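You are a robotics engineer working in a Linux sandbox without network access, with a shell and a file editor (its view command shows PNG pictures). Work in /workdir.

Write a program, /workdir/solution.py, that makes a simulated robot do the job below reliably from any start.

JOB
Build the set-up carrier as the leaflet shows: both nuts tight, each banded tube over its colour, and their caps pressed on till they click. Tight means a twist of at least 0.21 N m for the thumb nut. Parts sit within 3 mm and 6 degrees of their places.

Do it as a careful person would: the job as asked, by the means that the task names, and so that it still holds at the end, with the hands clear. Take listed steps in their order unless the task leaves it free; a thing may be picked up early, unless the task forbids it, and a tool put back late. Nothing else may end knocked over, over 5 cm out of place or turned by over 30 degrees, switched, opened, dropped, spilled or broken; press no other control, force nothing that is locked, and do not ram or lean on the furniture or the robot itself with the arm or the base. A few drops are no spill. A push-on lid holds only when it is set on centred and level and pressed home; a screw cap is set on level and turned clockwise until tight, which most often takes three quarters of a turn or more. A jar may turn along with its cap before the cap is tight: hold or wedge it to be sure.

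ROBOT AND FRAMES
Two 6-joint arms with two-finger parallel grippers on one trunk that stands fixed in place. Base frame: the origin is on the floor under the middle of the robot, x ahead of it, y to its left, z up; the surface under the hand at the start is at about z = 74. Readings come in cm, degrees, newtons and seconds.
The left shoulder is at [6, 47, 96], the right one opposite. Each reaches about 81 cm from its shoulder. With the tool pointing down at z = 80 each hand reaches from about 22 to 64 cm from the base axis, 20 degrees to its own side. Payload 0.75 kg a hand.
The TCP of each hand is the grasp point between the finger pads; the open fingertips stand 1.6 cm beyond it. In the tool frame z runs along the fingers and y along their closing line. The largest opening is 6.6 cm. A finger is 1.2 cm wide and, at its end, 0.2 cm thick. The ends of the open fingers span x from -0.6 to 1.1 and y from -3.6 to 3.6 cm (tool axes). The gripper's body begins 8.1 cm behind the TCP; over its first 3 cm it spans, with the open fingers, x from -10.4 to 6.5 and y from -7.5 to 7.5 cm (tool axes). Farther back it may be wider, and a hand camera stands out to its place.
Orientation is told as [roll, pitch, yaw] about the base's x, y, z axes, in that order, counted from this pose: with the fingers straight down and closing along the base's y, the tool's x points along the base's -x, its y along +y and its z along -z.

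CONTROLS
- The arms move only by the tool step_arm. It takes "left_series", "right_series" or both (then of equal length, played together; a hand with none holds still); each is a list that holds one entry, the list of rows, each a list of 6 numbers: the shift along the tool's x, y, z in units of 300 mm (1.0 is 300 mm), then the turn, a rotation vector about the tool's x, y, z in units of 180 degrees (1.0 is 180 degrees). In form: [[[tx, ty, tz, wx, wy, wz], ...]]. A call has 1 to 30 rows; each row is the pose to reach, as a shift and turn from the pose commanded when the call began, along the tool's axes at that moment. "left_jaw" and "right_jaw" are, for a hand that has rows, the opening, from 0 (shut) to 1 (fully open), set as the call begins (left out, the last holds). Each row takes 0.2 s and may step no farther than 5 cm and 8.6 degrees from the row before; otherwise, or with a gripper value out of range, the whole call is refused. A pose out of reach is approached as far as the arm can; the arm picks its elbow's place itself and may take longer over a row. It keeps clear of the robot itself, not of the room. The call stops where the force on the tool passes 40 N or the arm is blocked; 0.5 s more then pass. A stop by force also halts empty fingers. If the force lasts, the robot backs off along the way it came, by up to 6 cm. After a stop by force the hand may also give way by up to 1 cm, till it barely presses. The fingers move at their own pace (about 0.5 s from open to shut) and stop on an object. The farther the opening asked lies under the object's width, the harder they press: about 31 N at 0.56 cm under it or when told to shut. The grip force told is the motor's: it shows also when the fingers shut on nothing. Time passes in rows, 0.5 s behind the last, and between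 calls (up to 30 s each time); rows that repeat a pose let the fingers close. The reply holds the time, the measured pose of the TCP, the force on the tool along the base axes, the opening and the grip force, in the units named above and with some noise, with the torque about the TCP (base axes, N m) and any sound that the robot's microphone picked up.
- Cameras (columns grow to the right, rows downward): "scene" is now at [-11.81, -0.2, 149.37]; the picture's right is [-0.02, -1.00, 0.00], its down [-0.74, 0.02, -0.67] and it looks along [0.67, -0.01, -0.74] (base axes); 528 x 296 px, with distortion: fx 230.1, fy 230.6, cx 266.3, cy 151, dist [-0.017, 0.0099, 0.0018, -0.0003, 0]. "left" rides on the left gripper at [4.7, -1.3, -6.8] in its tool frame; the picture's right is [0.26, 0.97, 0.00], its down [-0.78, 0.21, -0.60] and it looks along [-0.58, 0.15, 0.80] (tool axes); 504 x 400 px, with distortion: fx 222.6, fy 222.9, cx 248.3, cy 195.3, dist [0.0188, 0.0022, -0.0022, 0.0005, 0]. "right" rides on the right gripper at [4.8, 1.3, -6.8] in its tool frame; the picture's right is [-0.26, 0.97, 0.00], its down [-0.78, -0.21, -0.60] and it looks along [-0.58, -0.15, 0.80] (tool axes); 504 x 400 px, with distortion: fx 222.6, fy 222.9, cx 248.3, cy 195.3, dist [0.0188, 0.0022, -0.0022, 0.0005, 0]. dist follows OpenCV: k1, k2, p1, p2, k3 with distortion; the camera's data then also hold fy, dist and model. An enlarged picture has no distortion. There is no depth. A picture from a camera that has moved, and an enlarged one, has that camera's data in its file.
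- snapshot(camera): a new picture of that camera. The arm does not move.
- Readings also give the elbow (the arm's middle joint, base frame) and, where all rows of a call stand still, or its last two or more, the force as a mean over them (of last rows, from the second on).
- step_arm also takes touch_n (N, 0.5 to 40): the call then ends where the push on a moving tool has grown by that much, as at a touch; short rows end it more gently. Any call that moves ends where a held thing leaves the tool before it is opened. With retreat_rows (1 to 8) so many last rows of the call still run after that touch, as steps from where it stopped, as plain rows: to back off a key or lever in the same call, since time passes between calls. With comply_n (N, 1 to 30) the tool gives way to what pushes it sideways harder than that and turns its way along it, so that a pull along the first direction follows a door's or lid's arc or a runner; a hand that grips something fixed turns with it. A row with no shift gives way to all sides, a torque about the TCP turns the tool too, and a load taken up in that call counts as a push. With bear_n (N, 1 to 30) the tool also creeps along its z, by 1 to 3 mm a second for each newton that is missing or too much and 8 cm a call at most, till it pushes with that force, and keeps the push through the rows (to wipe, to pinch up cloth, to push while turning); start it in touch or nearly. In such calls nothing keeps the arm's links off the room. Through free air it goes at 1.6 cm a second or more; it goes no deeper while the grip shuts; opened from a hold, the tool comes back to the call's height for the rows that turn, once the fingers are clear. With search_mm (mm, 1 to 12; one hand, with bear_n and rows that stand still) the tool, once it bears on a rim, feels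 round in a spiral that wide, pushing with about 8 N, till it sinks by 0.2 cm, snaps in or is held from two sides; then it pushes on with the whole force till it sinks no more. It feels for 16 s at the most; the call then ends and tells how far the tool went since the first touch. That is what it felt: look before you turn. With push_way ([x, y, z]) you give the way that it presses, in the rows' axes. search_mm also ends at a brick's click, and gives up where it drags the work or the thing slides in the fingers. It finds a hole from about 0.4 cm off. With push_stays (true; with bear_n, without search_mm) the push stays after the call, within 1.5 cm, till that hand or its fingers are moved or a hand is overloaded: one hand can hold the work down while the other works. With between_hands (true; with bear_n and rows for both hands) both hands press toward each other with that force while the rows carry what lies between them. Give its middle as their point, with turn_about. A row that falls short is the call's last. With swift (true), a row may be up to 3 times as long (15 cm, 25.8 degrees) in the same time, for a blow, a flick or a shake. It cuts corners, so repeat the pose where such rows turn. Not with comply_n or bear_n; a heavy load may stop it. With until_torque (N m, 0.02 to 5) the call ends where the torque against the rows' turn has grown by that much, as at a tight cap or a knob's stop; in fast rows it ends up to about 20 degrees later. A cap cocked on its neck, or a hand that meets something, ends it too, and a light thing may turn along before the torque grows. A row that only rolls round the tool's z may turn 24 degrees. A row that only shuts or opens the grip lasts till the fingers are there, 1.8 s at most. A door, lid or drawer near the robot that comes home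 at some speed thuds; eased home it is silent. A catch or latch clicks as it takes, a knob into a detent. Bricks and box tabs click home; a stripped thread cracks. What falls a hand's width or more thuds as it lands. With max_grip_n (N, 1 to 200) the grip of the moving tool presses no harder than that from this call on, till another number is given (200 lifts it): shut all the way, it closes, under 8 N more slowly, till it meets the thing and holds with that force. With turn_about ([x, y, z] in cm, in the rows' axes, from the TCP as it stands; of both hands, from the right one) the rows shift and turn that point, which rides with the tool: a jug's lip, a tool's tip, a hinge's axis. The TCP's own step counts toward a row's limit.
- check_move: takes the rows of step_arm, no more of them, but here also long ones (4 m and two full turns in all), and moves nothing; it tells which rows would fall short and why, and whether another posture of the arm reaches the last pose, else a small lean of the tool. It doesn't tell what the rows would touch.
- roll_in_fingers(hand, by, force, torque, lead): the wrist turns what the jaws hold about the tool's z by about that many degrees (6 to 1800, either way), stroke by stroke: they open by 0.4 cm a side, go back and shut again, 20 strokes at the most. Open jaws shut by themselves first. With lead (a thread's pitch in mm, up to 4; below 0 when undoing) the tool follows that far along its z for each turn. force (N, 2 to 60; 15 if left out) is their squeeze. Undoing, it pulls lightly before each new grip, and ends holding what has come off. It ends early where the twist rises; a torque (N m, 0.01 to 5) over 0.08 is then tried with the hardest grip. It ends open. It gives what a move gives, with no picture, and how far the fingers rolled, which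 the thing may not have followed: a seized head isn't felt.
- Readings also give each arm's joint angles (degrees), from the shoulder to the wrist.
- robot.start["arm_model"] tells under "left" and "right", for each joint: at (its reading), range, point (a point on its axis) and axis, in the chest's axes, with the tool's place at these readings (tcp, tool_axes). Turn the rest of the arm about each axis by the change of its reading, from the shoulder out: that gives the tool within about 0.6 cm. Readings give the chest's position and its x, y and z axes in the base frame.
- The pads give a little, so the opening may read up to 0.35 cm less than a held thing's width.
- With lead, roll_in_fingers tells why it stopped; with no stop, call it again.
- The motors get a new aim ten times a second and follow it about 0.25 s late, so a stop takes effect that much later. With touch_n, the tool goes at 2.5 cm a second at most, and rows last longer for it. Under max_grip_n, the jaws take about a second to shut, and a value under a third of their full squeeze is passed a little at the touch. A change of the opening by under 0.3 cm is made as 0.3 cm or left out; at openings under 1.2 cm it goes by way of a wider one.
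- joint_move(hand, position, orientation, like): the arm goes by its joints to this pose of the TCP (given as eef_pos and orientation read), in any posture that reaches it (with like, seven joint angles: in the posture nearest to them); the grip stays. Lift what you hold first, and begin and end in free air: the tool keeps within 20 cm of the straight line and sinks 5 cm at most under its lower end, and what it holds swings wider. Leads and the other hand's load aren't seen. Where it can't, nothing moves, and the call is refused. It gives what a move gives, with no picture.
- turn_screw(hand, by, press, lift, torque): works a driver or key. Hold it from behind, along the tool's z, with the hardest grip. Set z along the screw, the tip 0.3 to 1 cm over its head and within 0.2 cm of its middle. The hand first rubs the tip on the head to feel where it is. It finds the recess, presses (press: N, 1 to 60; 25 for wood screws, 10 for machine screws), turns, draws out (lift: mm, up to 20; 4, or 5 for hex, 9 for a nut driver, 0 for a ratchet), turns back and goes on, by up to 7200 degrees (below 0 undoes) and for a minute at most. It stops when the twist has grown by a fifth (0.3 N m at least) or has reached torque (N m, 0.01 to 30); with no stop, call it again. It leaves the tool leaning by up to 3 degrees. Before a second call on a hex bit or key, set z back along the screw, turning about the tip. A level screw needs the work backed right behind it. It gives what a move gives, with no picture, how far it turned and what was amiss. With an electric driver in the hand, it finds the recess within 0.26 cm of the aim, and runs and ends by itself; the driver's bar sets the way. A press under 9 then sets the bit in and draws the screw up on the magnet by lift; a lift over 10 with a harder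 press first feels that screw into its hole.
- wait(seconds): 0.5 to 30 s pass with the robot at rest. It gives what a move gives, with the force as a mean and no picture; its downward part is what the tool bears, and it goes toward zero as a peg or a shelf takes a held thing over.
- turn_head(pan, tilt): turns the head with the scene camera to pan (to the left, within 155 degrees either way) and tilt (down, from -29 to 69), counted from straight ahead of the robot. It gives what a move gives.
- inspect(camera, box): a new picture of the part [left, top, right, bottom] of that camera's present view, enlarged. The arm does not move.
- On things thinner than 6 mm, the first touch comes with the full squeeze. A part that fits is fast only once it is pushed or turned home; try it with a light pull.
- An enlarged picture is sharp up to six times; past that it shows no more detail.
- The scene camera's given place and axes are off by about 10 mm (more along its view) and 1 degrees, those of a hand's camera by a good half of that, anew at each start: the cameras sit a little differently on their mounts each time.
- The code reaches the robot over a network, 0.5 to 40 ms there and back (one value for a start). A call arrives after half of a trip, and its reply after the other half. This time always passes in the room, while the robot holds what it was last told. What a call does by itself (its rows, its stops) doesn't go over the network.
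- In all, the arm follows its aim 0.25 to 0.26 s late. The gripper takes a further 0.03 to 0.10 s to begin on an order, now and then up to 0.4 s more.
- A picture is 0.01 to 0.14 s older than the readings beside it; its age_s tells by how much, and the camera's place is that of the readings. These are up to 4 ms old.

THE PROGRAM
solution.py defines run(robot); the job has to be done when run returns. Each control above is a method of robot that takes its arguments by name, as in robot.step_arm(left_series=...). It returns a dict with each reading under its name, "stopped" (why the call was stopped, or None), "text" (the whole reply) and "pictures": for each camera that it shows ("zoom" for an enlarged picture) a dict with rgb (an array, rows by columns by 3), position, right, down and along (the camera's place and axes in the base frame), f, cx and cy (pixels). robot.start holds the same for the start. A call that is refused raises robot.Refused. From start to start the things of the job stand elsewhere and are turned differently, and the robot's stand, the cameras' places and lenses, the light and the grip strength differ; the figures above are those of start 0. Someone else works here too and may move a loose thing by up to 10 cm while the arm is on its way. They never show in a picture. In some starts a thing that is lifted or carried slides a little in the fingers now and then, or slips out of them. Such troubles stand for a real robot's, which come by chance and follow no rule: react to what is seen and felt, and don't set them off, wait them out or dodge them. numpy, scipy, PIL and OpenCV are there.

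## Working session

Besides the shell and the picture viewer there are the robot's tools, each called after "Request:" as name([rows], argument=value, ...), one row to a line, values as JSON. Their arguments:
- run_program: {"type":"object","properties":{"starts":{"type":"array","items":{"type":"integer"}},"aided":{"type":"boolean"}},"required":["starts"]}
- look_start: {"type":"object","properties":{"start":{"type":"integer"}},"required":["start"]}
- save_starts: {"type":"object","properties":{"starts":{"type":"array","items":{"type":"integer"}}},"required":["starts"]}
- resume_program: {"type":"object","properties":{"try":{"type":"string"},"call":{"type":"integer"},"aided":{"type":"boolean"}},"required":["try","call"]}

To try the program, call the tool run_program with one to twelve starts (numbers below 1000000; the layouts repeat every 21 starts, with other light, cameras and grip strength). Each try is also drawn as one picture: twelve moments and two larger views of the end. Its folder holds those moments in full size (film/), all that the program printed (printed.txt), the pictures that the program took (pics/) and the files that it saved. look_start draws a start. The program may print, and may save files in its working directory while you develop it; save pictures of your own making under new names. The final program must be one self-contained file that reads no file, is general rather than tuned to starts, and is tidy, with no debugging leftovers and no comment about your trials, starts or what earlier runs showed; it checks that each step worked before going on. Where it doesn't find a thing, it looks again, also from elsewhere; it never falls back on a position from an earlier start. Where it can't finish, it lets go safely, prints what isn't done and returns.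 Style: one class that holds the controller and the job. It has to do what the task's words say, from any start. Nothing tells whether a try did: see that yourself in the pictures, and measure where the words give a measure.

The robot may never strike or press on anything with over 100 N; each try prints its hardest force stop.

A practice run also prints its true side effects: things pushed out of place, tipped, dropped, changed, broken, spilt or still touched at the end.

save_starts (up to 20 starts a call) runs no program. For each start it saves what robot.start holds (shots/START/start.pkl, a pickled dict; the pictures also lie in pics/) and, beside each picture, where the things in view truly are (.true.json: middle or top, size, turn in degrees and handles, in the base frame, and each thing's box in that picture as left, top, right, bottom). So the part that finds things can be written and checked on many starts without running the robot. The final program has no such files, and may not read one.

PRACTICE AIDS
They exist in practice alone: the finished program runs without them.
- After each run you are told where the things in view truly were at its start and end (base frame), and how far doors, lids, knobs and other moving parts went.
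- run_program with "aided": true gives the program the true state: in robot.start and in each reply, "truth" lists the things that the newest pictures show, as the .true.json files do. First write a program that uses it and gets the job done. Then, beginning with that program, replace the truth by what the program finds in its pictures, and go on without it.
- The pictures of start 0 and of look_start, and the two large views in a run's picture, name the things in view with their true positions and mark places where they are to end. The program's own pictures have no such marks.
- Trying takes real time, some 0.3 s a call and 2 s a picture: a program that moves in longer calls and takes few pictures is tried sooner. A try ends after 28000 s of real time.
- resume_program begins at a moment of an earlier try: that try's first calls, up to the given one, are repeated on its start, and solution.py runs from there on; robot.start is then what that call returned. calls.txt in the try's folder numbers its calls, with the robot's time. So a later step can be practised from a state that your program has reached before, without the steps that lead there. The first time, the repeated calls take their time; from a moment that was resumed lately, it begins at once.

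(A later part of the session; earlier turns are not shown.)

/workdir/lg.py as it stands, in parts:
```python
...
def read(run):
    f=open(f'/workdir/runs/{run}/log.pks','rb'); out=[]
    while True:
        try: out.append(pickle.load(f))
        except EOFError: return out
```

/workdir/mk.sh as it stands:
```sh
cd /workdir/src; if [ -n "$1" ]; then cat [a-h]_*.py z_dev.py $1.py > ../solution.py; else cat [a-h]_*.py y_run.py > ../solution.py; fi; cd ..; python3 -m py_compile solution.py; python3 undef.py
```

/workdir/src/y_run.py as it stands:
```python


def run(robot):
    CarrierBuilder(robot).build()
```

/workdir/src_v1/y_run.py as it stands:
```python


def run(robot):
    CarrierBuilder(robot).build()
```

Request:
run_program(starts=[420,421,425,426,440,422,423,430,431,433,436,438], aided=true)

```text
start 420: the program ran to its end; ended at 1221 s after 741 calls; force stops 0; side effects: none; picture: runs/027_start420/film.png
truly, at the start (base frame, cm): short yellow cup middle [59.6, 18.1, 77.6], turned 177.0 degrees; short yellow cup middle [45.7, 26.9, 77.6], turned -20.0 degrees; short yellow cup middle [53.5, 27.3, 77.6], turned 15.0 degrees; short yellow cup middle [57.9, -1.9, 77.6], turned -67.0 degrees; keeper plate middle [35.5, -6.0, 76.6], turned -90.0 degrees; blue-banded master tube middle [47.5, -29.5, 80.4], turned -90.0 degrees; white-banded master tube middle [55.5, -29.5, 80.4], turned -90.0 degrees; green-banded master tube middle [47.5, -36.5, 80.4], turned -90.0 degrees; orange-banded master tube middle [55.5, -36.5, 80.4], turned -90.0 degrees; thumb nut middle [26.4, 13.5, 75.1], turned -103.0 degrees; thumb nut middle [40.4, 19.3, 75.7], turned -71.0 degrees; small red cap middle [61.2, -14.4, 75.3], turned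 116.0 degrees; small red cap middle [29.1, -13.2, 75.6], turned -131.0 degrees; small red cap middle [60.3, -41.4, 75.2], turned -16.0 degrees; small red cap middle [55.2, -40.8, 75.6], turned -5.0 degrees; carrier kit board middle [44.0, -6.0, 75.5], turned -90.0 degrees
truly, at the end (base frame, cm): short yellow cup middle [49.0, -9.1, 79.4], turned 139.0 degrees; short yellow cup middle [49.0, -2.9, 79.4], turned -42.0 degrees; short yellow cup middle [49.0, 3.3, 79.4], turned -7.0 degrees; short yellow cup middle [49.0, -15.3, 79.4], turned -71.0 degrees; keeper plate middle [49.0, -5.9, 77.8], turned -90.0 degrees; blue-banded master tube middle [49.0, 3.3, 83.0], turned -49.0 degrees; white-banded master tube middle [49.0, -2.8, 83.0], turned -63.0 degrees; green-banded master tube middle [49.0, -9.1, 83.0], turned -62.0 degrees; orange-banded master tube middle [49.0, -15.2, 83.0], turned -66.0 degrees; thumb nut middle [48.9, -21.5, 78.9], turned -63.0 degrees; thumb nut middle [49.0, 9.5, 78.9], turned -89.0 degrees; small red cap middle [49.0, -9.1, 88.2], turned 145.0 degrees; small red cap middle [49.0, -2.8, 88.2], turned -148.0 degrees; small red cap middle [49.0, 3.3, 88.2], turned 85.0 degrees; small red cap middle [49.0, -15.2, 88.2], turned -38.0 degrees; brown mailer right front ear middle [40.3, 64.0, 74.1], turned to -0.0 degrees (shut 90.0, open 0.0)
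truly, parts that move: brown mailer right front ear turns from 90 (shut) to 0 (open) degrees: -0 at the start, -0 to -0 on the way, -0 at the end; brown mailer right inner wall turns from 90 (shut) to 0 (open) degrees: 0 at the start, 0 to 0 on the way, 0 at the end
The carrier is built.

start 421: the program ran to its end; ended at 1205 s after 746 calls; force stops 0; side effects: none; picture: runs/027_start421/film.png
truly, at the start (base frame, cm): short yellow cup middle [40.0, 35.3, 77.6], turned 18.0 degrees; short yellow cup middle [60.3, 20.5, 77.6], turned 5.0 degrees; short yellow cup middle [57.6, 6.4, 77.6], turned -123.0 degrees; short yellow cup middle [28.6, 26.1, 77.6], turned 1.0 degrees; keeper plate middle [35.5, 4.0, 76.6], turned -90.0 degrees; blue-banded master tube middle [47.5, -19.5, 80.4], turned -90.0 degrees; white-banded master tube middle [55.5, -19.5, 80.4], turned -90.0 degrees; green-banded master tube middle [47.5, -26.5, 80.4], turned -90.0 degrees; orange-banded master tube middle [55.5, -26.5, 80.4], turned -90.0 degrees; thumb nut middle [59.4, 14.1, 75.7], turned 111.0 degrees; thumb nut middle [41.6, 26.3, 75.7], turned -47.0 degrees; small red cap middle [26.8, 2.0, 75.3], turned -161.0 degrees; small red cap middle [29.5, -4.0, 75.6], turned 50.0 degrees; small red cap middle [41.3, -32.8, 74.7], turned -96.0 degrees; small red cap middle [28.2, -25.2, 75.6], turned 111.0 degrees; carrier kit board middle [44.0, 4.0, 75.5], turned -90.0 degrees
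truly, at the end (base frame, cm): short yellow cup middle [49.0, 0.8, 79.4], turned -9.0 degrees; short yellow cup middle [49.1, 13.3, 79.4], turned -7.0 degrees; short yellow cup middle [49.0, -5.4, 79.4], turned -135.0 degrees; short yellow cup middle [49.1, 7.1, 79.4], turned 1.0 degrees; keeper plate middle [49.0, 3.9, 77.8], turned -90.0 degrees; blue-banded master tube middle [49.1, 13.2, 83.0], turned -25.0 degrees; white-banded master tube middle [49.0, 7.1, 83.0], turned -64.0 degrees; green-banded master tube middle [49.0, 0.9, 83.0], turned -68.0 degrees; orange-banded master tube middle [49.1, -5.4, 83.0], turned -68.0 degrees; thumb nut middle [49.0, -11.5, 78.9], turned 35.0 degrees; thumb nut middle [49.0, 19.5, 78.9], turned -82.0 degrees; small red cap middle [49.1, -5.4, 88.2], turned 67.0 degrees; small red cap middle [49.1, 13.2, 88.2], turned 72.0 degrees; small red cap middle [49.0, 0.9, 88.2], turned -115.0 degrees; small red cap middle [49.0, 7.1, 88.2], turned 66.0 degrees; brown mailer right inner wall middle [49.0, 66.1, 74.1], turned to 0.0 degrees (shut 90.0, open 0.0)
truly, parts that move: brown mailer right inner wall turns from 90 (shut) to 0 (open) degrees: 0 at the start, 0 to 0 on the way, 0 at the end
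The carrier is built.

start 425: the program ran to its end; ended at 1332 s after 795 calls; force stops 0; side effects: none; picture: runs/027_start425/film.png
truly, at the start (base frame, cm): short yellow cup middle [63.3, 19.4, 77.6], turned -177.0 degrees; short yellow cup middle [62.9, 26.6, 77.6], turned 159.0 degrees; short yellow cup middle [51.0, 22.5, 77.6], turned -90.0 degrees; short yellow cup middle [44.1, 30.9, 77.6], turned 91.0 degrees; keeper plate middle [40.5, -1.0, 76.6], turned -90.0 degrees; blue-banded master tube middle [52.5, -24.5, 80.4], turned -90.0 degrees; white-banded master tube middle [60.5, -24.5, 80.4], turned -90.0 degrees; green-banded master tube middle [52.5, -31.5, 80.4], turned -90.0 degrees; orange-banded master tube middle [60.5, -31.5, 80.4], turned -90.0 degrees; thumb nut middle [37.4, 23.9, 75.7], turned 15.0 degrees; thumb nut middle [38.5, 31.3, 75.7], turned 89.0 degrees; small red cap middle [36.0, -36.9, 75.2], turned 138.0 degrees; small red cap middle [32.0, -10.6, 75.4], turned -15.0 degrees; small red cap middle [31.7, -21.5, 75.3], turned 53.0 degrees; small red cap middle [46.3, -21.3, 75.6], turned -87.0 degrees; carrier kit board middle [49.0, -1.0, 75.5], turned -90.0 degrees
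truly, at the end (base frame, cm): short yellow cup middle [53.9, 8.3, 79.4], turned 171.0 degrees; short yellow cup middle [54.0, -4.1, 79.4], turned 131.0 degrees; short yellow cup middle [54.0, 2.1, 79.4], turned -110.0 degrees; short yellow cup middle [54.0, -10.3, 79.4], turned 52.0 degrees; keeper plate middle [54.0, -1.1, 77.8], turned -90.0 degrees; blue-banded master tube middle [54.0, 8.3, 83.0], turned -33.0 degrees; white-banded master tube middle [54.0, 2.1, 83.0], turned -65.0 degrees; green-banded master tube middle [54.0, -4.1, 83.0], turned -65.0 degrees; orange-banded master tube middle [54.0, -10.4, 83.0], turned -68.0 degrees; thumb nut middle [54.0, -16.5, 78.9], turned -60.0 degrees; thumb nut middle [54.0, 14.5, 78.9], turned 53.0 degrees; small red cap middle [54.0, 2.1, 88.2], turned -93.0 degrees; small red cap middle [54.0, -10.4, 88.2], turned -139.0 degrees; small red cap middle [54.0, -4.1, 88.2], turned -93.0 degrees; small red cap middle [54.0, 8.3, 88.2], turned -26.0 degrees; brown mailer right front ear middle [45.3, 69.0, 74.1], turned to -0.0 degrees (shut 90.0, open 0.0)
truly, parts that move: brown mailer right front ear turns from 90 (shut) to 0 (open) degrees: -0 at the start, -0 to -0 on the way, -0 at the end
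The carrier is built.

start 426: the program ran to its end; ended at 1802 s after 1201 calls; force stops 0; side effects: none; picture: runs/027_start426/film.png
truly, at the start (base frame, cm): short yellow cup middle [37.8, 21.6, 77.6], turned -137.0 degrees; short yellow cup middle [37.8, 38.9, 77.6], turned 69.0 degrees; short yellow cup middle [72.1, 39.2, 77.3], turned -91.0 degrees; short yellow cup middle [52.5, 32.5, 77.6], turned -74.0 degrees; keeper plate middle [45.5, 9.0, 76.6], turned -90.0 degrees; blue-banded master tube middle [57.5, -14.5, 80.4], turned -90.0 degrees; white-banded master tube middle [65.5, -14.5, 80.4], turned -90.0 degrees; green-banded master tube middle [57.5, -21.5, 80.4], turned -90.0 degrees; orange-banded master tube middle [65.5, -21.5, 80.4], turned -90.0 degrees; thumb nut middle [41.3, 31.6, 75.7], turned 144.0 degrees; thumb nut middle [55.8, 39.2, 75.7], turned -21.0 degrees; small red cap middle [39.2, 8.6, 75.6], turned 43.0 degrees; small red cap middle [38.2, -12.4, 75.6], turned 103.0 degrees; small red cap middle [46.7, -24.3, 75.6], turned 67.0 degrees; small red cap middle [40.7, -23.4, 75.6], turned -22.0 degrees; carrier kit board middle [54.0, 9.0, 75.5], turned -90.0 degrees
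truly, at the end (base frame, cm): short yellow cup middle [58.9, 11.9, 79.4], turned -131.0 degrees; short yellow cup middle [58.9, 18.1, 79.4], turned 53.0 degrees; short yellow cup middle [58.8, -0.5, 79.4], turned -127.0 degrees; short yellow cup middle [58.8, 5.7, 79.4], turned -95.0 degrees; keeper plate middle [58.9, 8.8, 77.8], turned -90.0 degrees; blue-banded master tube middle [58.9, 18.1, 83.0], turned -76.0 degrees; white-banded master tube middle [58.9, 11.9, 83.0], turned -55.0 degrees; green-banded master tube middle [58.8, 5.7, 83.0], turned -115.0 degrees; orange-banded master tube middle [58.8, -0.5, 83.0], turned -75.0 degrees; thumb nut middle [58.9, 24.3, 78.9], turned 101.0 degrees; thumb nut middle [58.8, -6.7, 78.9], turned -117.0 degrees; small red cap middle [58.9, 18.1, 88.2], turned 64.0 degrees; small red cap middle [58.9, 11.9, 88.2], turned 131.0 degrees; small red cap middle [58.8, 5.7, 88.2], turned 23.0 degrees; small red cap middle [58.8, -0.5, 88.2], turned -62.0 degrees; brown mailer right front ear middle [50.3, 79.0, 74.1], turned to -0.0 degrees (shut 90.0, open 0.0)
truly, parts that move: brown mailer right front ear turns from 90 (shut) to 0 (open) degrees: -0 at the start, -0 to -0 on the way, -0 at the end
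The carrier is built.

start 440: the program ran to its end; ended at 1252 s after 798 calls; force stops 0; side effects: none; picture: runs/027_start440/film.png
truly, at the start (base frame, cm): short yellow cup middle [62.4, 10.2, 77.6], turned 29.0 degrees; short yellow cup middle [64.1, 19.3, 77.6], turned 44.0 degrees; short yellow cup middle [47.9, 17.0, 77.6], turned 160.0 degrees; short yellow cup middle [55.7, 18.2, 77.6], turned -72.0 degrees; keeper plate middle [40.5, -6.0, 76.6], turned -90.0 degrees; blue-banded master tube middle [52.5, -29.5, 80.4], turned -90.0 degrees; white-banded master tube middle [60.5, -29.5, 80.4], turned -90.0 degrees; green-banded master tube middle [52.5, -36.5, 80.4], turned -90.0 degrees; orange-banded master tube middle [60.5, -36.5, 80.4], turned -90.0 degrees; thumb nut middle [62.8, 28.8, 75.7], turned -71.0 degrees; thumb nut middle [42.8, 23.7, 75.7], turned 100.0 degrees; small red cap middle [42.8, -42.6, 74.7], turned 104.0 degrees; small red cap middle [44.7, -32.1, 75.6], turned -176.0 degrees; small red cap middle [33.2, -28.7, 75.6], turned 47.0 degrees; small red cap middle [40.0, -34.1, 75.6], turned -27.0 degrees; carrier kit board middle [49.0, -6.0, 75.5], turned -90.0 degrees
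truly, at the end (base frame, cm): short yellow cup middle [54.0, -2.9, 79.4], turned 16.0 degrees; short yellow cup middle [54.0, -9.1, 79.4], turned 35.0 degrees; short yellow cup middle [54.0, -15.3, 79.4], turned 134.0 degrees; short yellow cup middle [54.0, 3.3, 79.4], turned -84.0 degrees; keeper plate middle [54.0, -6.0, 77.8], turned -90.0 degrees; blue-banded master tube middle [54.1, 3.3, 83.0], turned -36.0 degrees; white-banded master tube middle [54.0, -2.9, 83.0], turned -65.0 degrees; green-banded master tube middle [54.0, -9.2, 83.0], turned -64.0 degrees; orange-banded master tube middle [54.1, -15.3, 83.0], turned -68.0 degrees; thumb nut middle [54.0, -21.5, 78.9], turned -170.0 degrees; thumb nut middle [54.0, 9.5, 78.9], turned 70.0 degrees; small red cap middle [54.1, -15.3, 88.2], turned 55.0 degrees; small red cap middle [54.0, -2.9, 88.2], turned 177.0 degrees; small red cap middle [54.1, 3.3, 88.2], turned 0.0 degrees; small red cap middle [54.0, -9.2, 88.2], turned 23.0 degrees; brown mailer right front ear middle [45.3, 64.0, 74.1], turned to -0.0 degrees (shut 90.0, open 0.0)
truly, parts that move: brown mailer right front ear turns from 90 (shut) to 0 (open) degrees: -0 at the start, -0 to -0 on the way, -0 at the end
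The carrier is built.

start 422: the program ran to its end; ended at 1320 s after 841 calls; force stops 0; side effects: none; picture: runs/027_start422/film.png
truly, at the start (base frame, cm): short yellow cup middle [54.8, 18.8, 77.6], turned 83.0 degrees; short yellow cup middle [63.9, 27.7, 77.6], turned 65.0 degrees; short yellow cup middle [63.4, 7.3, 77.6], turned -119.0 degrees; short yellow cup middle [51.9, 26.6, 77.6], turned 143.0 degrees; keeper plate middle [40.5, -6.0, 76.6], turned -90.0 degrees; blue-banded master tube middle [52.5, -29.5, 80.4], turned -90.0 degrees; white-banded master tube middle [60.5, -29.5, 80.4], turned -90.0 degrees; green-banded master tube middle [52.5, -36.5, 80.4], turned -90.0 degrees; orange-banded master tube middle [60.5, -36.5, 80.4], turned -90.0 degrees; thumb nut middle [34.0, 13.0, 75.7], turned 83.0 degrees; thumb nut middle [31.7, 24.7, 75.2], turned 74.0 degrees; small red cap middle [33.3, -17.4, 75.6], turned 65.0 degrees; small red cap middle [47.7, -37.0, 75.6], turned -105.0 degrees; small red cap middle [31.7, -36.6, 75.3], turned 68.0 degrees; small red cap middle [48.5, -42.9, 74.7], turned 24.0 degrees; carrier kit board middle [49.0, -6.0, 75.5], turned -90.0 degrees
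truly, at the end (base frame, cm): short yellow cup middle [54.0, 3.3, 79.4], turned 70.0 degrees; short yellow cup middle [54.0, -2.9, 79.4], turned 36.0 degrees; short yellow cup middle [53.9, -9.1, 79.4], turned -135.0 degrees; short yellow cup middle [53.9, -15.3, 79.4], turned 70.0 degrees; keeper plate middle [53.9, -6.1, 77.8], turned -90.0 degrees; blue-banded master tube middle [54.0, 3.2, 83.0], turned -35.0 degrees; white-banded master tube middle [54.0, -2.9, 83.0], turned -65.0 degrees; green-banded master tube middle [54.0, -9.1, 83.0], turned -64.0 degrees; orange-banded master tube middle [53.9, -15.3, 83.0], turned -68.0 degrees; thumb nut middle [54.0, 9.5, 78.9], turned 76.0 degrees; thumb nut middle [53.9, -21.5, 78.9], turned -121.0 degrees; small red cap middle [54.0, 3.2, 88.2], turned 92.0 degrees; small red cap middle [54.0, -2.9, 88.2], turned -44.0 degrees; small red cap middle [53.9, -15.3, 88.2], turned -12.0 degrees; small red cap middle [54.0, -9.1, 88.2], turned -3.0 degrees; brown mailer right front ear middle [45.3, 64.0, 74.1], turned to -0.0 degrees (shut 90.0, open 0.0)
truly, parts that move: brown mailer right front ear turns from 90 (shut) to 0 (open) degrees: -0 at the start, -0 to -0 on the way, -0 at the end
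The carrier is built.

start 423: the program ran to its end; ended at 1337 s after 825 calls; force stops 0; side effects: none; picture: runs/027_start423/film.png
truly, at the start (base frame, cm): short yellow cup middle [59.1, 17.0, 77.6], turned 39.0 degrees; short yellow cup middle [47.9, 28.1, 77.6], turned -112.0 degrees; short yellow cup middle [42.0, 20.9, 77.6], turned 178.0 degrees; short yellow cup middle [29.6, 22.9, 77.6], turned -40.0 degrees; keeper plate middle [35.5, -1.0, 76.6], turned -90.0 degrees; blue-banded master tube middle [47.5, -24.5, 80.4], turned -90.0 degrees; white-banded master tube middle [55.5, -24.5, 80.4], turned -90.0 degrees; green-banded master tube middle [47.5, -31.5, 80.4], turned -90.0 degrees; orange-banded master tube middle [55.5, -31.5, 80.4], turned -90.0 degrees; thumb nut middle [26.8, 10.5, 75.3], turned 26.0 degrees; thumb nut middle [29.1, 15.3, 75.7], turned 22.0 degrees; small red cap middle [61.0, -6.3, 75.4], turned -104.0 degrees; small red cap middle [27.8, -31.4, 75.6], turned 33.0 degrees; small red cap middle [55.6, -4.3, 75.6], turned -109.0 degrees; small red cap middle [29.5, -9.9, 75.6], turned 12.0 degrees; carrier kit board middle [44.0, -1.0, 75.5], turned -90.0 degrees
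truly, at the end (base frame, cm): short yellow cup middle [49.0, -10.3, 79.4], turned 28.0 degrees; short yellow cup middle [49.0, 2.1, 79.4], turned -133.0 degrees; short yellow cup middle [49.0, -4.1, 79.4], turned 163.0 degrees; short yellow cup middle [49.0, 8.3, 79.4], turned -37.0 degrees; keeper plate middle [49.0, -0.9, 77.8], turned -90.0 degrees; blue-banded master tube middle [49.0, 8.3, 83.0], turned -36.0 degrees; white-banded master tube middle [49.0, 2.1, 83.0], turned -66.0 degrees; green-banded master tube middle [49.0, -4.1, 83.0], turned -62.0 degrees; orange-banded master tube middle [49.0, -10.3, 83.0], turned -67.0 degrees; thumb nut middle [49.0, -16.5, 78.9], turned -169.0 degrees; thumb nut middle [49.0, 14.5, 78.9], turned 9.0 degrees; small red cap middle [49.0, -10.3, 88.2], turned -129.0 degrees; small red cap middle [49.0, -4.1, 88.2], turned -2.0 degrees; small red cap middle [49.0, 2.1, 88.2], turned -85.0 degrees; small red cap middle [49.0, 8.3, 88.2], turned 36.0 degrees; brown mailer right inner wall middle [49.0, 61.1, 74.1], turned to 0.0 degrees (shut 90.0, open 0.0)
truly, parts that move: brown mailer right front ear turns from 90 (shut) to 0 (open) degrees: -0 at the start, -0 to -0 on the way, -0 at the end; brown mailer right inner wall turns from 90 (shut) to 0 (open) degrees: 0 at the start, 0 to 0 on the way, 0 at the end
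The carrier is built.

start 430: the program ran to its end; ended at 1277 s after 816 calls; force stops 0; side effects: none; picture: runs/027_start430/film.png
truly, at the start (base frame, cm): short yellow cup middle [30.3, 22.4, 77.2], turned -176.0 degrees; short yellow cup middle [60.0, 35.0, 77.6], turned -90.0 degrees; short yellow cup middle [47.3, 36.4, 77.6], turned -1.0 degrees; short yellow cup middle [63.5, 17.3, 77.6], turned 11.0 degrees; keeper plate middle [40.5, 4.0, 76.6], turned -90.0 degrees; blue-banded master tube middle [52.5, -19.5, 80.4], turned -90.0 degrees; white-banded master tube middle [60.5, -19.5, 80.4], turned -90.0 degrees; green-banded master tube middle [52.5, -26.5, 80.4], turned -90.0 degrees; orange-banded master tube middle [60.5, -26.5, 80.4], turned -90.0 degrees; thumb nut middle [46.2, 26.8, 75.7], turned -82.0 degrees; thumb nut middle [34.2, 15.3, 75.7], turned 96.0 degrees; small red cap middle [60.8, 3.7, 75.6], turned 53.0 degrees; small red cap middle [31.8, -0.7, 75.3], turned -130.0 degrees; small red cap middle [42.0, -29.3, 75.6], turned -101.0 degrees; small red cap middle [46.3, -17.9, 75.6], turned 107.0 degrees; black hose plug middle [60.6, -58.1, 74.7], turned -90.0 degrees
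truly, at the end (base frame, cm): short yellow cup middle [54.0, 13.3, 79.4], turned -168.0 degrees; short yellow cup middle [54.0, 0.9, 79.4], turned -120.0 degrees; short yellow cup middle [54.0, 7.1, 79.4], turned -24.0 degrees; short yellow cup middle [54.0, -5.3, 79.4], turned -8.0 degrees; keeper plate middle [54.0, 4.0, 77.8], turned -90.0 degrees; blue-banded master tube middle [54.1, 13.3, 83.0], turned -66.0 degrees; white-banded master tube middle [54.0, 7.2, 83.0], turned -39.0 degrees; green-banded master tube middle [54.0, 0.9, 83.0], turned -69.0 degrees; orange-banded master tube middle [54.0, -5.3, 83.0], turned -69.0 degrees; thumb nut middle [54.0, 19.5, 78.9], turned -114.0 degrees; thumb nut middle [54.0, -11.5, 78.9], turned 17.0 degrees; small red cap middle [54.1, 13.3, 88.2], turned 11.0 degrees; small red cap middle [54.0, -5.3, 88.2], turned 84.0 degrees; small red cap middle [54.0, 0.9, 88.2], turned -55.0 degrees; small red cap middle [54.0, 7.2, 88.2], turned 164.0 degrees; brown mailer right front ear middle [45.3, 74.0, 74.1], turned to -0.0 degrees (shut 90.0, open 0.0)
truly, parts that move: brown mailer right front ear turns from 90 (shut) to 0 (open) degrees: -0 at the start, -0 to -0 on the way, -0 at the end
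The carrier is built.

start 431: the program ran to its end; ended at 1197 s after 768 calls; force stops 0; side effects: none; picture: runs/027_start431/film.png
truly, at the start (base frame, cm): short yellow cup middle [63.8, -7.5, 77.6], turned -86.0 degrees; short yellow cup middle [64.8, 13.2, 77.6], turned -79.0 degrees; short yellow cup middle [48.9, 27.3, 77.6], turned -41.0 degrees; short yellow cup middle [30.6, 17.0, 77.3], turned -128.0 degrees; keeper plate middle [40.5, -6.0, 76.6], turned -90.0 degrees; blue-banded master tube middle [52.5, -29.5, 80.4], turned -90.0 degrees; white-banded master tube middle [60.5, -29.5, 80.4], turned -90.0 degrees; green-banded master tube middle [52.5, -36.5, 80.4], turned -90.0 degrees; orange-banded master tube middle [60.5, -36.5, 80.4], turned -90.0 degrees; thumb nut middle [46.1, 14.9, 75.7], turned -95.0 degrees; thumb nut middle [56.6, 25.1, 75.7], turned -138.0 degrees; small red cap middle [38.7, -31.2, 75.6], turned 162.0 degrees; small red cap middle [38.1, -39.5, 75.6], turned -5.0 degrees; small red cap middle [32.8, -20.6, 75.6], turned -4.0 degrees; small red cap middle [34.3, -11.2, 75.6], turned 56.0 degrees; carrier kit board middle [49.0, -6.0, 75.5], turned -90.0 degrees
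truly, at the end (base frame, cm): short yellow cup middle [54.0, -9.1, 79.4], turned -54.0 degrees; short yellow cup middle [54.0, -2.9, 79.4], turned -96.0 degrees; short yellow cup middle [54.0, 3.3, 79.4], turned -58.0 degrees; short yellow cup middle [54.0, -15.3, 79.4], turned -180.0 degrees; keeper plate middle [54.0, -6.0, 77.8], turned -90.0 degrees; blue-banded master tube middle [54.0, 3.3, 83.0], turned -52.0 degrees; white-banded master tube middle [54.0, -2.9, 83.0], turned -63.0 degrees; green-banded master tube middle [54.0, -9.1, 83.0], turned -65.0 degrees; orange-banded master tube middle [54.0, -15.3, 83.0], turned -69.0 degrees; thumb nut middle [54.0, -21.5, 78.9], turned -178.0 degrees; thumb nut middle [54.0, 9.5, 78.9], turned -179.0 degrees; small red cap middle [54.0, -15.3, 88.2], turned 169.0 degrees; small red cap middle [54.0, -9.1, 88.2], turned 36.0 degrees; small red cap middle [54.0, -2.9, 88.2], turned -34.0 degrees; small red cap middle [54.0, 3.3, 88.2], turned 77.0 degrees; brown mailer right front ear middle [45.3, 64.0, 74.1], turned to -0.0 degrees (shut 90.0, open 0.0)
truly, parts that move: brown mailer right front ear turns from 90 (shut) to 0 (open) degrees: -0 at the start, -0 to -0 on the way, -0 at the end
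The carrier is built.

start 433: the program ran to its end; ended at 1379 s after 858 calls; force stops 0; side effects: none; picture: runs/027_start433/film.png
truly, at the start (base frame, cm): short yellow cup middle [40.2, 34.7, 77.6], turned -27.0 degrees; short yellow cup middle [63.3, 3.7, 77.6], turned 49.0 degrees; short yellow cup middle [30.8, 28.1, 77.3], turned 170.0 degrees; short yellow cup middle [53.5, 36.6, 77.6], turned -5.0 degrees; keeper plate middle [40.5, 4.0, 76.6], turned -90.0 degrees; blue-banded master tube middle [52.5, -19.5, 80.4], turned -90.0 degrees; white-banded master tube middle [60.5, -19.5, 80.4], turned -90.0 degrees; green-banded master tube middle [52.5, -26.5, 80.4], turned -90.0 degrees; orange-banded master tube middle [60.5, -26.5, 80.4], turned -90.0 degrees; thumb nut middle [31.5, 37.1, 75.3], turned -102.0 degrees; thumb nut middle [31.3, 8.4, 75.2], turned 66.0 degrees; small red cap middle [47.1, -8.2, 75.6], turned -32.0 degrees; small red cap middle [33.2, -32.5, 74.7], turned -84.0 degrees; small red cap middle [33.6, -20.5, 75.6], turned 167.0 degrees; small red cap middle [33.4, -4.6, 75.6], turned -53.0 degrees; carrier kit board middle [49.0, 4.0, 75.5], turned -90.0 degrees
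truly, at the end (base frame, cm): short yellow cup middle [54.0, 7.1, 79.4], turned -48.0 degrees; short yellow cup middle [54.0, -5.3, 79.4], turned 38.0 degrees; short yellow cup middle [54.0, 13.3, 79.4], turned 175.0 degrees; short yellow cup middle [54.0, 0.9, 79.4], turned -34.0 degrees; keeper plate middle [54.0, 4.0, 77.8], turned -90.0 degrees; blue-banded master tube middle [54.0, 13.3, 83.0], turned -69.0 degrees; white-banded master tube middle [54.0, 7.0, 83.0], turned -30.0 degrees; green-banded master tube middle [54.0, 0.9, 83.0], turned -71.0 degrees; orange-banded master tube middle [54.0, -5.3, 83.0], turned -69.0 degrees; thumb nut middle [54.0, -11.5, 78.9], turned 24.0 degrees; thumb nut middle [54.0, 19.5, 78.9], turned -46.0 degrees; small red cap middle [54.0, 7.0, 88.2], turned -33.0 degrees; small red cap middle [54.0, -5.3, 88.2], turned -117.0 degrees; small red cap middle [54.0, 0.9, 88.2], turned 157.0 degrees; small red cap middle [54.0, 13.3, 88.2], turned -9.0 degrees; brown mailer right front ear middle [45.3, 74.0, 74.1], turned to -0.0 degrees (shut 90.0, open 0.0)
truly, parts that move: brown mailer right front ear turns from 90 (shut) to 0 (open) degrees: -0 at the start, -0 to -0 on the way, -0 at the end; brown mailer right inner wall turns from 90 (shut) to 0 (open) degrees: 0 at the start, 0 to 0 on the way, 0 at the end
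A cup has slipped out of the left hand.
The carrier is built.

start 436: the program ran to its end; ended at 1204 s after 753 calls; force stops 0; side effects: none; picture: runs/027_start436/film.png
truly, at the start (base frame, cm): short yellow cup middle [63.9, 9.5, 77.6], turned -107.0 degrees; short yellow cup middle [54.7, 25.6, 77.6], turned -171.0 degrees; short yellow cup middle [46.8, 20.9, 77.6], turned -72.0 degrees; short yellow cup middle [33.9, 27.2, 77.6], turned 125.0 degrees; keeper plate middle [40.5, -6.0, 76.6], turned -90.0 degrees; blue-banded master tube middle [52.5, -29.5, 80.4], turned -90.0 degrees; white-banded master tube middle [60.5, -29.5, 80.4], turned -90.0 degrees; green-banded master tube middle [52.5, -36.5, 80.4], turned -90.0 degrees; orange-banded master tube middle [60.5, -36.5, 80.4], turned -90.0 degrees; thumb nut middle [34.7, 15.0, 75.7], turned -39.0 degrees; thumb nut middle [63.9, 27.5, 75.7], turned -94.0 degrees; small red cap middle [48.0, -37.3, 75.6], turned -169.0 degrees; small red cap middle [66.0, -34.6, 75.4], turned 162.0 degrees; small red cap middle [31.0, -30.3, 74.7], turned 50.0 degrees; small red cap middle [42.4, -36.6, 75.6], turned -126.0 degrees; carrier kit board middle [49.0, -6.0, 75.5], turned -90.0 degrees
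truly, at the end (base frame, cm): short yellow cup middle [54.0, -9.1, 79.4], turned -123.0 degrees; short yellow cup middle [54.0, -15.3, 79.4], turned 153.0 degrees; short yellow cup middle [54.0, -2.9, 79.4], turned -56.0 degrees; short yellow cup middle [54.0, 3.3, 79.4], turned 148.0 degrees; keeper plate middle [54.0, -6.0, 77.8], turned -90.0 degrees; blue-banded master tube middle [54.0, 3.3, 83.0], turned -50.0 degrees; white-banded master tube middle [54.0, -2.9, 83.0], turned -62.0 degrees; green-banded master tube middle [54.0, -9.1, 83.0], turned -64.0 degrees; orange-banded master tube middle [54.0, -15.3, 83.0], turned -68.0 degrees; thumb nut middle [54.0, -21.5, 78.9], turned -124.0 degrees; thumb nut middle [54.0, 9.5, 78.9], turned -137.0 degrees; small red cap middle [54.0, -9.1, 88.2], turned -144.0 degrees; small red cap middle [54.0, 3.3, 88.2], turned -160.0 degrees; small red cap middle [54.1, -15.3, 88.2], turned 79.0 degrees; small red cap middle [54.0, -2.9, 88.2], turned -68.0 degrees; brown mailer right front ear middle [45.3, 64.0, 74.1], turned to -0.0 degrees (shut 90.0, open 0.0)
truly, parts that move: brown mailer right front ear turns from 90 (shut) to 0 (open) degrees: -0 at the start, -0 to -0 on the way, -0 at the end; brown mailer right inner wall turns from 90 (shut) to 0 (open) degrees: 0 at the start, 0 to 0 on the way, 0 at the end
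The carrier is built.

start 438: the program ran to its end; ended at 1348 s after 823 calls; force stops 0; side effects: none; picture: runs/027_start438/film.png
truly, at the start (base frame, cm): short yellow cup middle [43.4, 28.2, 77.6], turned -85.0 degrees; short yellow cup middle [58.7, 31.5, 77.6], turned 78.0 degrees; short yellow cup middle [51.0, 32.6, 77.6], turned -11.0 degrees; short yellow cup middle [34.6, 29.4, 77.6], turned -103.0 degrees; keeper plate middle [40.5, 4.0, 76.6], turned -90.0 degrees; blue-banded master tube middle [52.5, -19.5, 80.4], turned -90.0 degrees; white-banded master tube middle [60.5, -19.5, 80.4], turned -90.0 degrees; green-banded master tube middle [52.5, -26.5, 80.4], turned -90.0 degrees; orange-banded master tube middle [60.5, -26.5, 80.4], turned -90.0 degrees; thumb nut middle [66.5, 29.4, 75.0], turned 56.0 degrees; thumb nut middle [34.3, 14.6, 75.7], turned 180.0 degrees; small red cap middle [37.9, -31.6, 75.3], turned -15.0 degrees; small red cap middle [56.4, -31.6, 75.3], turned -45.0 degrees; small red cap middle [49.4, -30.8, 75.6], turned -65.0 degrees; small red cap middle [45.1, -21.8, 75.6], turned -24.0 degrees; carrier kit board middle [49.0, 4.0, 75.5], turned -90.0 degrees
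truly, at the end (base frame, cm): short yellow cup middle [54.0, 13.3, 79.4], turned -93.0 degrees; short yellow cup middle [54.0, 0.9, 79.4], turned 51.0 degrees; short yellow cup middle [54.0, -5.3, 79.4], turned -10.0 degrees; short yellow cup middle [54.0, 7.1, 79.4], turned -112.0 degrees; keeper plate middle [53.9, 4.1, 77.8], turned -90.0 degrees; blue-banded master tube middle [54.0, 13.3, 83.0], turned -67.0 degrees; white-banded master tube middle [54.0, 7.1, 83.0], turned -53.0 degrees; green-banded master tube middle [54.0, 1.0, 83.0], turned -68.0 degrees; orange-banded master tube middle [54.0, -5.3, 83.0], turned -68.0 degrees; thumb nut middle [54.0, -11.5, 78.9], turned -62.0 degrees; thumb nut middle [54.0, 19.5, 78.9], turned 143.0 degrees; small red cap middle [54.0, 1.0, 88.2], turned 114.0 degrees; small red cap middle [54.0, 7.1, 88.2], turned 89.0 degrees; small red cap middle [54.0, -5.3, 88.2], turned -43.0 degrees; small red cap middle [54.0, 13.3, 88.2], turned 27.0 degrees; brown mailer right inner wall middle [54.0, 66.1, 74.1], turned to 0.0 degrees (shut 90.0, open 0.0)
truly, parts that move: brown mailer right front ear turns from 90 (shut) to 0 (open) degrees: -0 at the start, -0 to -0 on the way, -0 at the end; brown mailer right inner wall turns from 90 (shut) to 0 (open) degrees: 0 at the start, 0 to 0 on the way, 0 at the end
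The carrier is built.
```

```bash
cd /workdir && sh mk.sh && python3 dev/sum.py 027 | grep -v "plan cap" | cut -c1-170; python3 dev/nuts.py 027 | cut -c1-170; python3 - <<'EOF'
import glob,re
for d in sorted(glob.glob('/workdir/runs/02[57]_*')):
    t=open(d+'/out.txt').read(); E=eval([l for l in t.split('\n') if l.startswith('END')][0][4:])
    print(d[-3:],'max tilt',max(e[2] or 0 for e in E if e[0] in('cup','nut','cap','tube','plate')),'snaps',len(re.findall(r'heard.*snap',t)),end='; ')
EOF
```

```text
## 027_start420 ['real 3212.4 cpu 125.53 calls 741']
 grip 672 True 0.73 0.52 o 2.64 in [0.93 0. 1.6 ] d [0.07 0. 0.05] [-8. -1.19 10.02] sp [0.06 0.03 0.05] [11.89 -8.43 1.66] ax[34.2 -1. ] t37 ERR [ 0.01 -0.04 -0.18] true
  over {'tube': (0.8, 0.1), 'cap': (0.78, 0.18), 'cup': (0.59, 0.05), 'nut': (0.85, 0.07), 'plate': (0.91, 0.06)}
## 027_start421 ['real 3339.05 cpu 124.33 calls 746']
  over {'tube': (0.79, 0.1), 'cap': (0.78, 0.06), 'cup': (0.55, 0.05), 'nut': (0.84, 0.05), 'plate': (0.83, 0.06)}
## 027_start422 ['real 3483.24 cpu 134.3 calls 841']
 look JOLT 227 r 0.62/266 [-0. -0.9 3.7] d [ 0.06 0.07 -0.02] [ 0. -0.05 0.04]
 look JOLT 272 l 0.81/322 [ 0.1 15.5 7.5] d [ 0.03 0.03 -0.07] [-0.38 -0.34 -0.25]
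 grip 631 True 0.72 0.72 o 2.12 in [ 1.5 0.01 10.51] d [0.17 0.01 2.43] [ 0.85 -0. -0.12] sp [0.02 0.01 0.05] [ 6.43 -30.62 1.58] ax[-0.4 0. ] t0 ERR [-0. -0.02 0.08] tru
 look JOLT 672 l 0.77/345 [-0.3 9.4 16.7] d [-0.05 -0.32 0.13] [-0.22 -0.3 -0.1 ]
  over {'tube': (0.81, 0.15), 'cap': (0.78, 0.09), 'cup': (0.57, 0.06), 'nut': (0.85, 0.07), 'plate': (0.91, 0.13)}
## 027_start423 ['real 3610.94 cpu 156.76 calls 825']
  over {'tube': (0.78, 0.06), 'cap': (0.79, 0.09), 'cup': (0.57, 0.05), 'nut': (0.83, 0.05), 'plate': (0.85, 0.11)}
## 027_start425 ['real 3381.72 cpu 145.99 calls 795']
  over {'tube': (0.8, 0.07), 'cap': (0.77, 0.09), 'cup': (0.54, 0.07), 'nut': (0.85, 0.04), 'plate': (0.87, 0.11)}
## 027_start426 ['real 4889.7 cpu 147.03 calls 1201']
 SLID 792 [array([ 0. , 15.38]), array([ -0.15, -15.62])] [([58.9, 8.8, 77.4], -90.0)]
 look JOLT 1107 r 0.65/182 [-12.1 -33.9 3.8] d [-0.07 0.02 0.04] [-0.26 0.19 -0.4 ]
  over {'tube': (0.81, 0.11), 'cap': (0.78, 0.07), 'cup': (0.53, 0.09), 'nut': (0.86, 0.05), 'plate': (0.82, 0.05)}
## 027_start430 ['real 3406.03 cpu 127.93 calls 816']
 grip 144 True 0.86 0.77 o 3.78 in [1.3 0.03 5.28] d [0.1 0.01 0.55] [-0.09 -0.23 0.02] sp [0.02 0.01 0.02] [-0.35 3.23 3.65] ax[ 0.3 -0.9] t1 ERR [-0.04 -0.02 -0. ] true
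  over {'tube': (0.77, 0.1), 'cap': (0.77, 0.05), 'cup': (0.55, 0.06), 'nut': (0.82, 0.05), 'plate': (0.89, 0.09)}
## 027_start431 ['real 3265.21 cpu 116.27 calls 768']
 look JOLT 65 r 0.83/299 [ 0.3 -9.5 9.9] d [0.15 0.07 0.36] [ 0.2 -0.33 0.01]
 look JOLT 735 r 0.86/113 [-15.2 -25.2 4. ] d [-0.06 -0.11 0.02] [ 0.03 -0.09 0.03]
  over {'tube': (0.79, 0.1), 'cap': (0.8, 0.06), 'cup': (0.56, 0.05), 'nut': (0.85, 0.04), 'plate': (0.9, 0.07)}
## 027_start433 ['real 3758.55 cpu 139.68 calls 858']
 # 154 step_arm stopped in row 7 (left hand): the held thing left the tool; the commanded pose is now the measured one | 
 grip LOST 155 0.0
 SEATED 166 cup False [-0.03 9.31 1.79] ax[0.3 0.2] t0 0.02 0.05 ERR [-0.01 6.22 0.04] true t0
 plan nut [-21.96 33.74 -1.09] ax[-23.8 -26. ] t38 -> None 0.83
 plan nut [-21.96 33.74 -1.09] ax[-23.8 -26. ] t38 -> None 0.86
 plan nut [-21.96 33.74 -1.09] ax[-23.8 -26. ] t38 -> None 0.85
 grip 619 True 0.72 0.72 o 2.38 in [ 6.31 -0.26 7.46] d [ 0.75 -0.26 1.53] [ 4.7 2.06 -4.3 ] sp [0.03 0.01 0.03] [ 6.8 -23.67 2.18] ax[-5.2 1.9] t6 ERR [-0.1 0.01 0.25] t
  over {'tube': (0.8, 0.07), 'cap': (0.78, 0.08), 'cup': (0.57, 0.05), 'nut': (0.86, 0.05), 'plate': (0.88, 0.06)}
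## 027_start436 ['real 3336.89 cpu 114.12 calls 753']
  over {'tube': (0.8, 0.12), 'cap': (0.81, 0.08), 'cup': (0.58, 0.07), 'nut': (0.86, 0.06), 'plate': (0.84, 0.11)}
## 027_start438 ['real 3612.86 cpu 140.99 calls 823']
 look JOLT 339 l 0.76/183 [-19.3 -3.9 3.8] d [-0.06 0.2 -0.25] [ 0.38 0.31 -0.16]
  over {'tube': (0.78, 0.09), 'cap': (0.76, 0.07), 'cup': (0.55, 0.09), 'nut': (0.84, 0.03), 'plate': (0.81, 0.17)}
## 027_start440 ['real 3345.6 cpu 116.64 calls 798']
 look JOLT 168 l 0.74/239 [-0.3 3.4 6.1] d [ 0.02 -0.11 -0.06] [-0.08 -0.15 -0.03]
 look JOLT 394 l 0.72/178 [-19.2 5.7 3.8] d [ 0.02 0.19 -0.28] [0.41 0.27 0.16]
  over {'tube': (0.79, 0.09), 'cap': (0.78, 0.11), 'cup': (0.55, 0.04), 'nut': (0.84, 0.05), 'plate': (0.86, 0.08)}
420 left 25 6.0 [7, -173] 14 2212.5 ............TT [(22.5, -84.0), (30.0, -89.0)] end -89.0
420 right 25 0.0 [151, -29] 14 2190.0 ............TT [(22.5, -58.0), (7.5, -63.0)] end -63.0
421 left 25 6.0 [9, -171] 14 2197.5 ............TT [(15.0, -76.0), (22.5, -82.0)] end -82.0
421 right 25 0.0 [-156, 24] 14 2227.5 ............TT [(52.5, 35.0), (15.0, 35.0)] end 35.0
422 left 17 12.0 [14, -102] 21 2340.0 ...................TT [(52.5, 76.0), (7.5, 76.0)] end 76.0
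422 right 25 0.0 [152, -28] 14 2212.5 ............TT [(22.5, -120.0), (30.0, -121.0)] end -121.0
423 left 25 6.0 [8, -172] 14 2197.5 ............TT [(15.0, 15.0), (22.5, 9.0)] end 9.0
423 right 25 0.0 [151, -29] 14 2190.0 ............TT [(30.0, -168.0), (0.0, -169.0)] end -169.0
425 left 25 0.0 [132, -48] 14 2227.5 ............TT [(52.5, 53.0), (15.0, 52.0)] end 53.0
425 right 25 0.0 [-163, 17] 14 2220.0 ............TT [(52.5, -57.0), (7.5, -60.0)] end -60.0
426 left 25 6.0 [7, -173] 14 2235.0 ............TT [(60.0, 104.0), (15.0, 101.0)] end 101.0
426 right 6 39.0 [26, -8] 70 2617.5 ....................................................................TT [(30.0, -116.0), (37.5, -117.0)] end -117.0
430 left 25 6.0 [8, -172] 14 2175.0 ............TT [(7.5, -110.0), (7.5, -114.0)] end -114.0
430 right 25 0.0 [-158, 22] 14 2212.5 ............TT [(22.5, 22.0), (30.0, 17.0)] end 17.0
431 left 17 12.0 [14, -102] 21 2400.0 ...................TT [(82.5, -178.0), (37.5, -179.0)] end -179.0
431 right 25 0.0 [151, -29] 14 2197.5 ............TT [(37.5, -178.0), (0.0, -178.0)] end -178.0
433 left 25 6.0 [8, -172] 14 2212.5 ............TT [(22.5, -39.0), (30.0, -46.0)] end -46.0
433 right 15 0.0 [-27, -128] 24 2392.5 ......................TT [(60.0, 25.0), (22.5, 24.0)] end 24.0
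436 left 17 12.0 [14, -106] 20 2197.5 ..................TT [(37.5, -134.0), (0.0, -137.0)] end -137.0
436 right 25 0.0 [152, -28] 14 2212.5 ............TT [(22.5, -120.0), (30.0, -124.0)] end -124.0
438 left 25 6.0 [8, -172] 14 2197.5 ............TT [(15.0, 147.0), (22.5, 143.0)] end 143.0
438 right 25 0.0 [-159, 21] 14 2235.0 ............TT [(60.0, -58.0), (15.0, -62.0)] end -62.0
440 left 18 12.0 [15, -109] 19 2250.0 .................TT [(67.5, 70.0), (15.0, 70.0)] end 70.0
440 right 25 0.0 [-167, 13] 14 2205.0 ............TT [(22.5, -163.0), (22.5, -170.0)] end -170.0
stopped in row 6 (right hand): the torque grew by the amount asked; the commanded pose is now the measured one
212 max tilt 0 snaps 4; 213 max tilt 0 snaps 4; 215 max tilt 0 snaps 4; 216 max tilt 0 snaps 4; 220 max tilt 0 snaps 4; 221 max tilt 0 snaps 4; 223 max tilt 0 snaps 4; 226 max tilt 0 snaps 4; 227 max tilt 0 snaps 4; 228 max tilt 0 snaps 4; 229 max tilt 0 snaps 4; 230 max tilt 0 snaps 4; 420 max tilt 0 snaps 4; 421 max tilt 0 snaps 4; 422 max tilt 0 snaps 4; 423 max tilt 0 snaps 4; 425 max tilt 0 snaps 4; 426 max tilt 0 snaps 4; 430 max tilt 0 snaps 4; 431 max tilt 0 snaps 4; 433 max tilt 0 snaps 4; 436 max tilt 0 snaps 4; 438 max tilt 0 snaps 4; 440 max tilt 0 snaps 4; 
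```

```bash
cd /workdir && cmp solution.py dev/final_v2.py && echo final && grep -nE "open\(|pickle|truth|print\(|^class |^def run|^import|^from" solution.py; grep -nE "#" solution.py | cut -c1-150
```

```text
final
9:from functools import partial
10:from types import SimpleNamespace as Bag
12:import cv2
13:import numpy as np
14:from scipy.optimize import linear_sum_assignment
15:from scipy.spatial import ConvexHull
16:from scipy.spatial.transform import Rotation
464:class CarrierBuilder:
1414:            print(f"A {arm.held.kind} has slipped out of the {arm.name} hand.")
1816:                print(f"The {arm.name} hand has let go where it is: {failure}.")
1825:            print(f"Stopped: {failure}. Not done: {', '.join(name for name, _ in steps)}.")
1828:            print(f"Not confirmed: {doubt}.")
1830:            print("The carrier is built.")
1833:def run(robot):
24:REACH = 60.0  # From shoulder to wrist; a straighter arm is hard to steer.
25:JOLT = np.diag(np.r_[[0.3 * DEG] * 6, [0] * 6, 0.25, 0.25, 0.05] ** 2)  # What a bump may do to an arm's calibration.
37:# Round parts: a stack of drums (radius, foot, top), further rings (radius, height, weight),
38:# the drum that stands for a taper and shows no edges, and the roughness of the outline.
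50:COLOURED = ("cup", "nut", "cap")  # The kinds that are sought by their colour.
52:# The score from which a picture shows a part to be in its place.
55:# How parts are held: heights of the pads' middle on the part, its width, the tilt from which it rights
56:# itself, the height over its place from which it goes in, and the room left under it for sliding down.
65:TIGHT = 30  # The cost of a hold that leaves no room to spare.
68:# Cross-sections of a finger in the tool frame: z, x from, x to, outwards from, outwards to.
150:# Edge samples are rows of: point (3), step to the next sample (3), weight, roughness.
202:    if kind == "tube":  # Its thin rim shows the inner edge on the near side and the outer edge on the far side.
227:# Solids are drums (radius, foot, top) or convex bodies (planes), each in a frame of its own.
308:# Pictures.
422:# Arms.
473:        self.origin = frame((52, 0, BOARD_HEIGHT))  # The working frame in the base frame.
474:        self.board = np.eye(4)  # The kit board in the working frame.
477:        self.shunned = []  # Poses that have been tried, so that the next attempt differs.
484:    # ---- Readings and calibration
726:    # ---- Moving
882:    # ---- The head camera
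961:    # ---- Finding and measuring parts
1214:    # ---- Planning how a part gets to its place
1328:    # ---- Taking and leaving parts
1527:    # ---- The job
```

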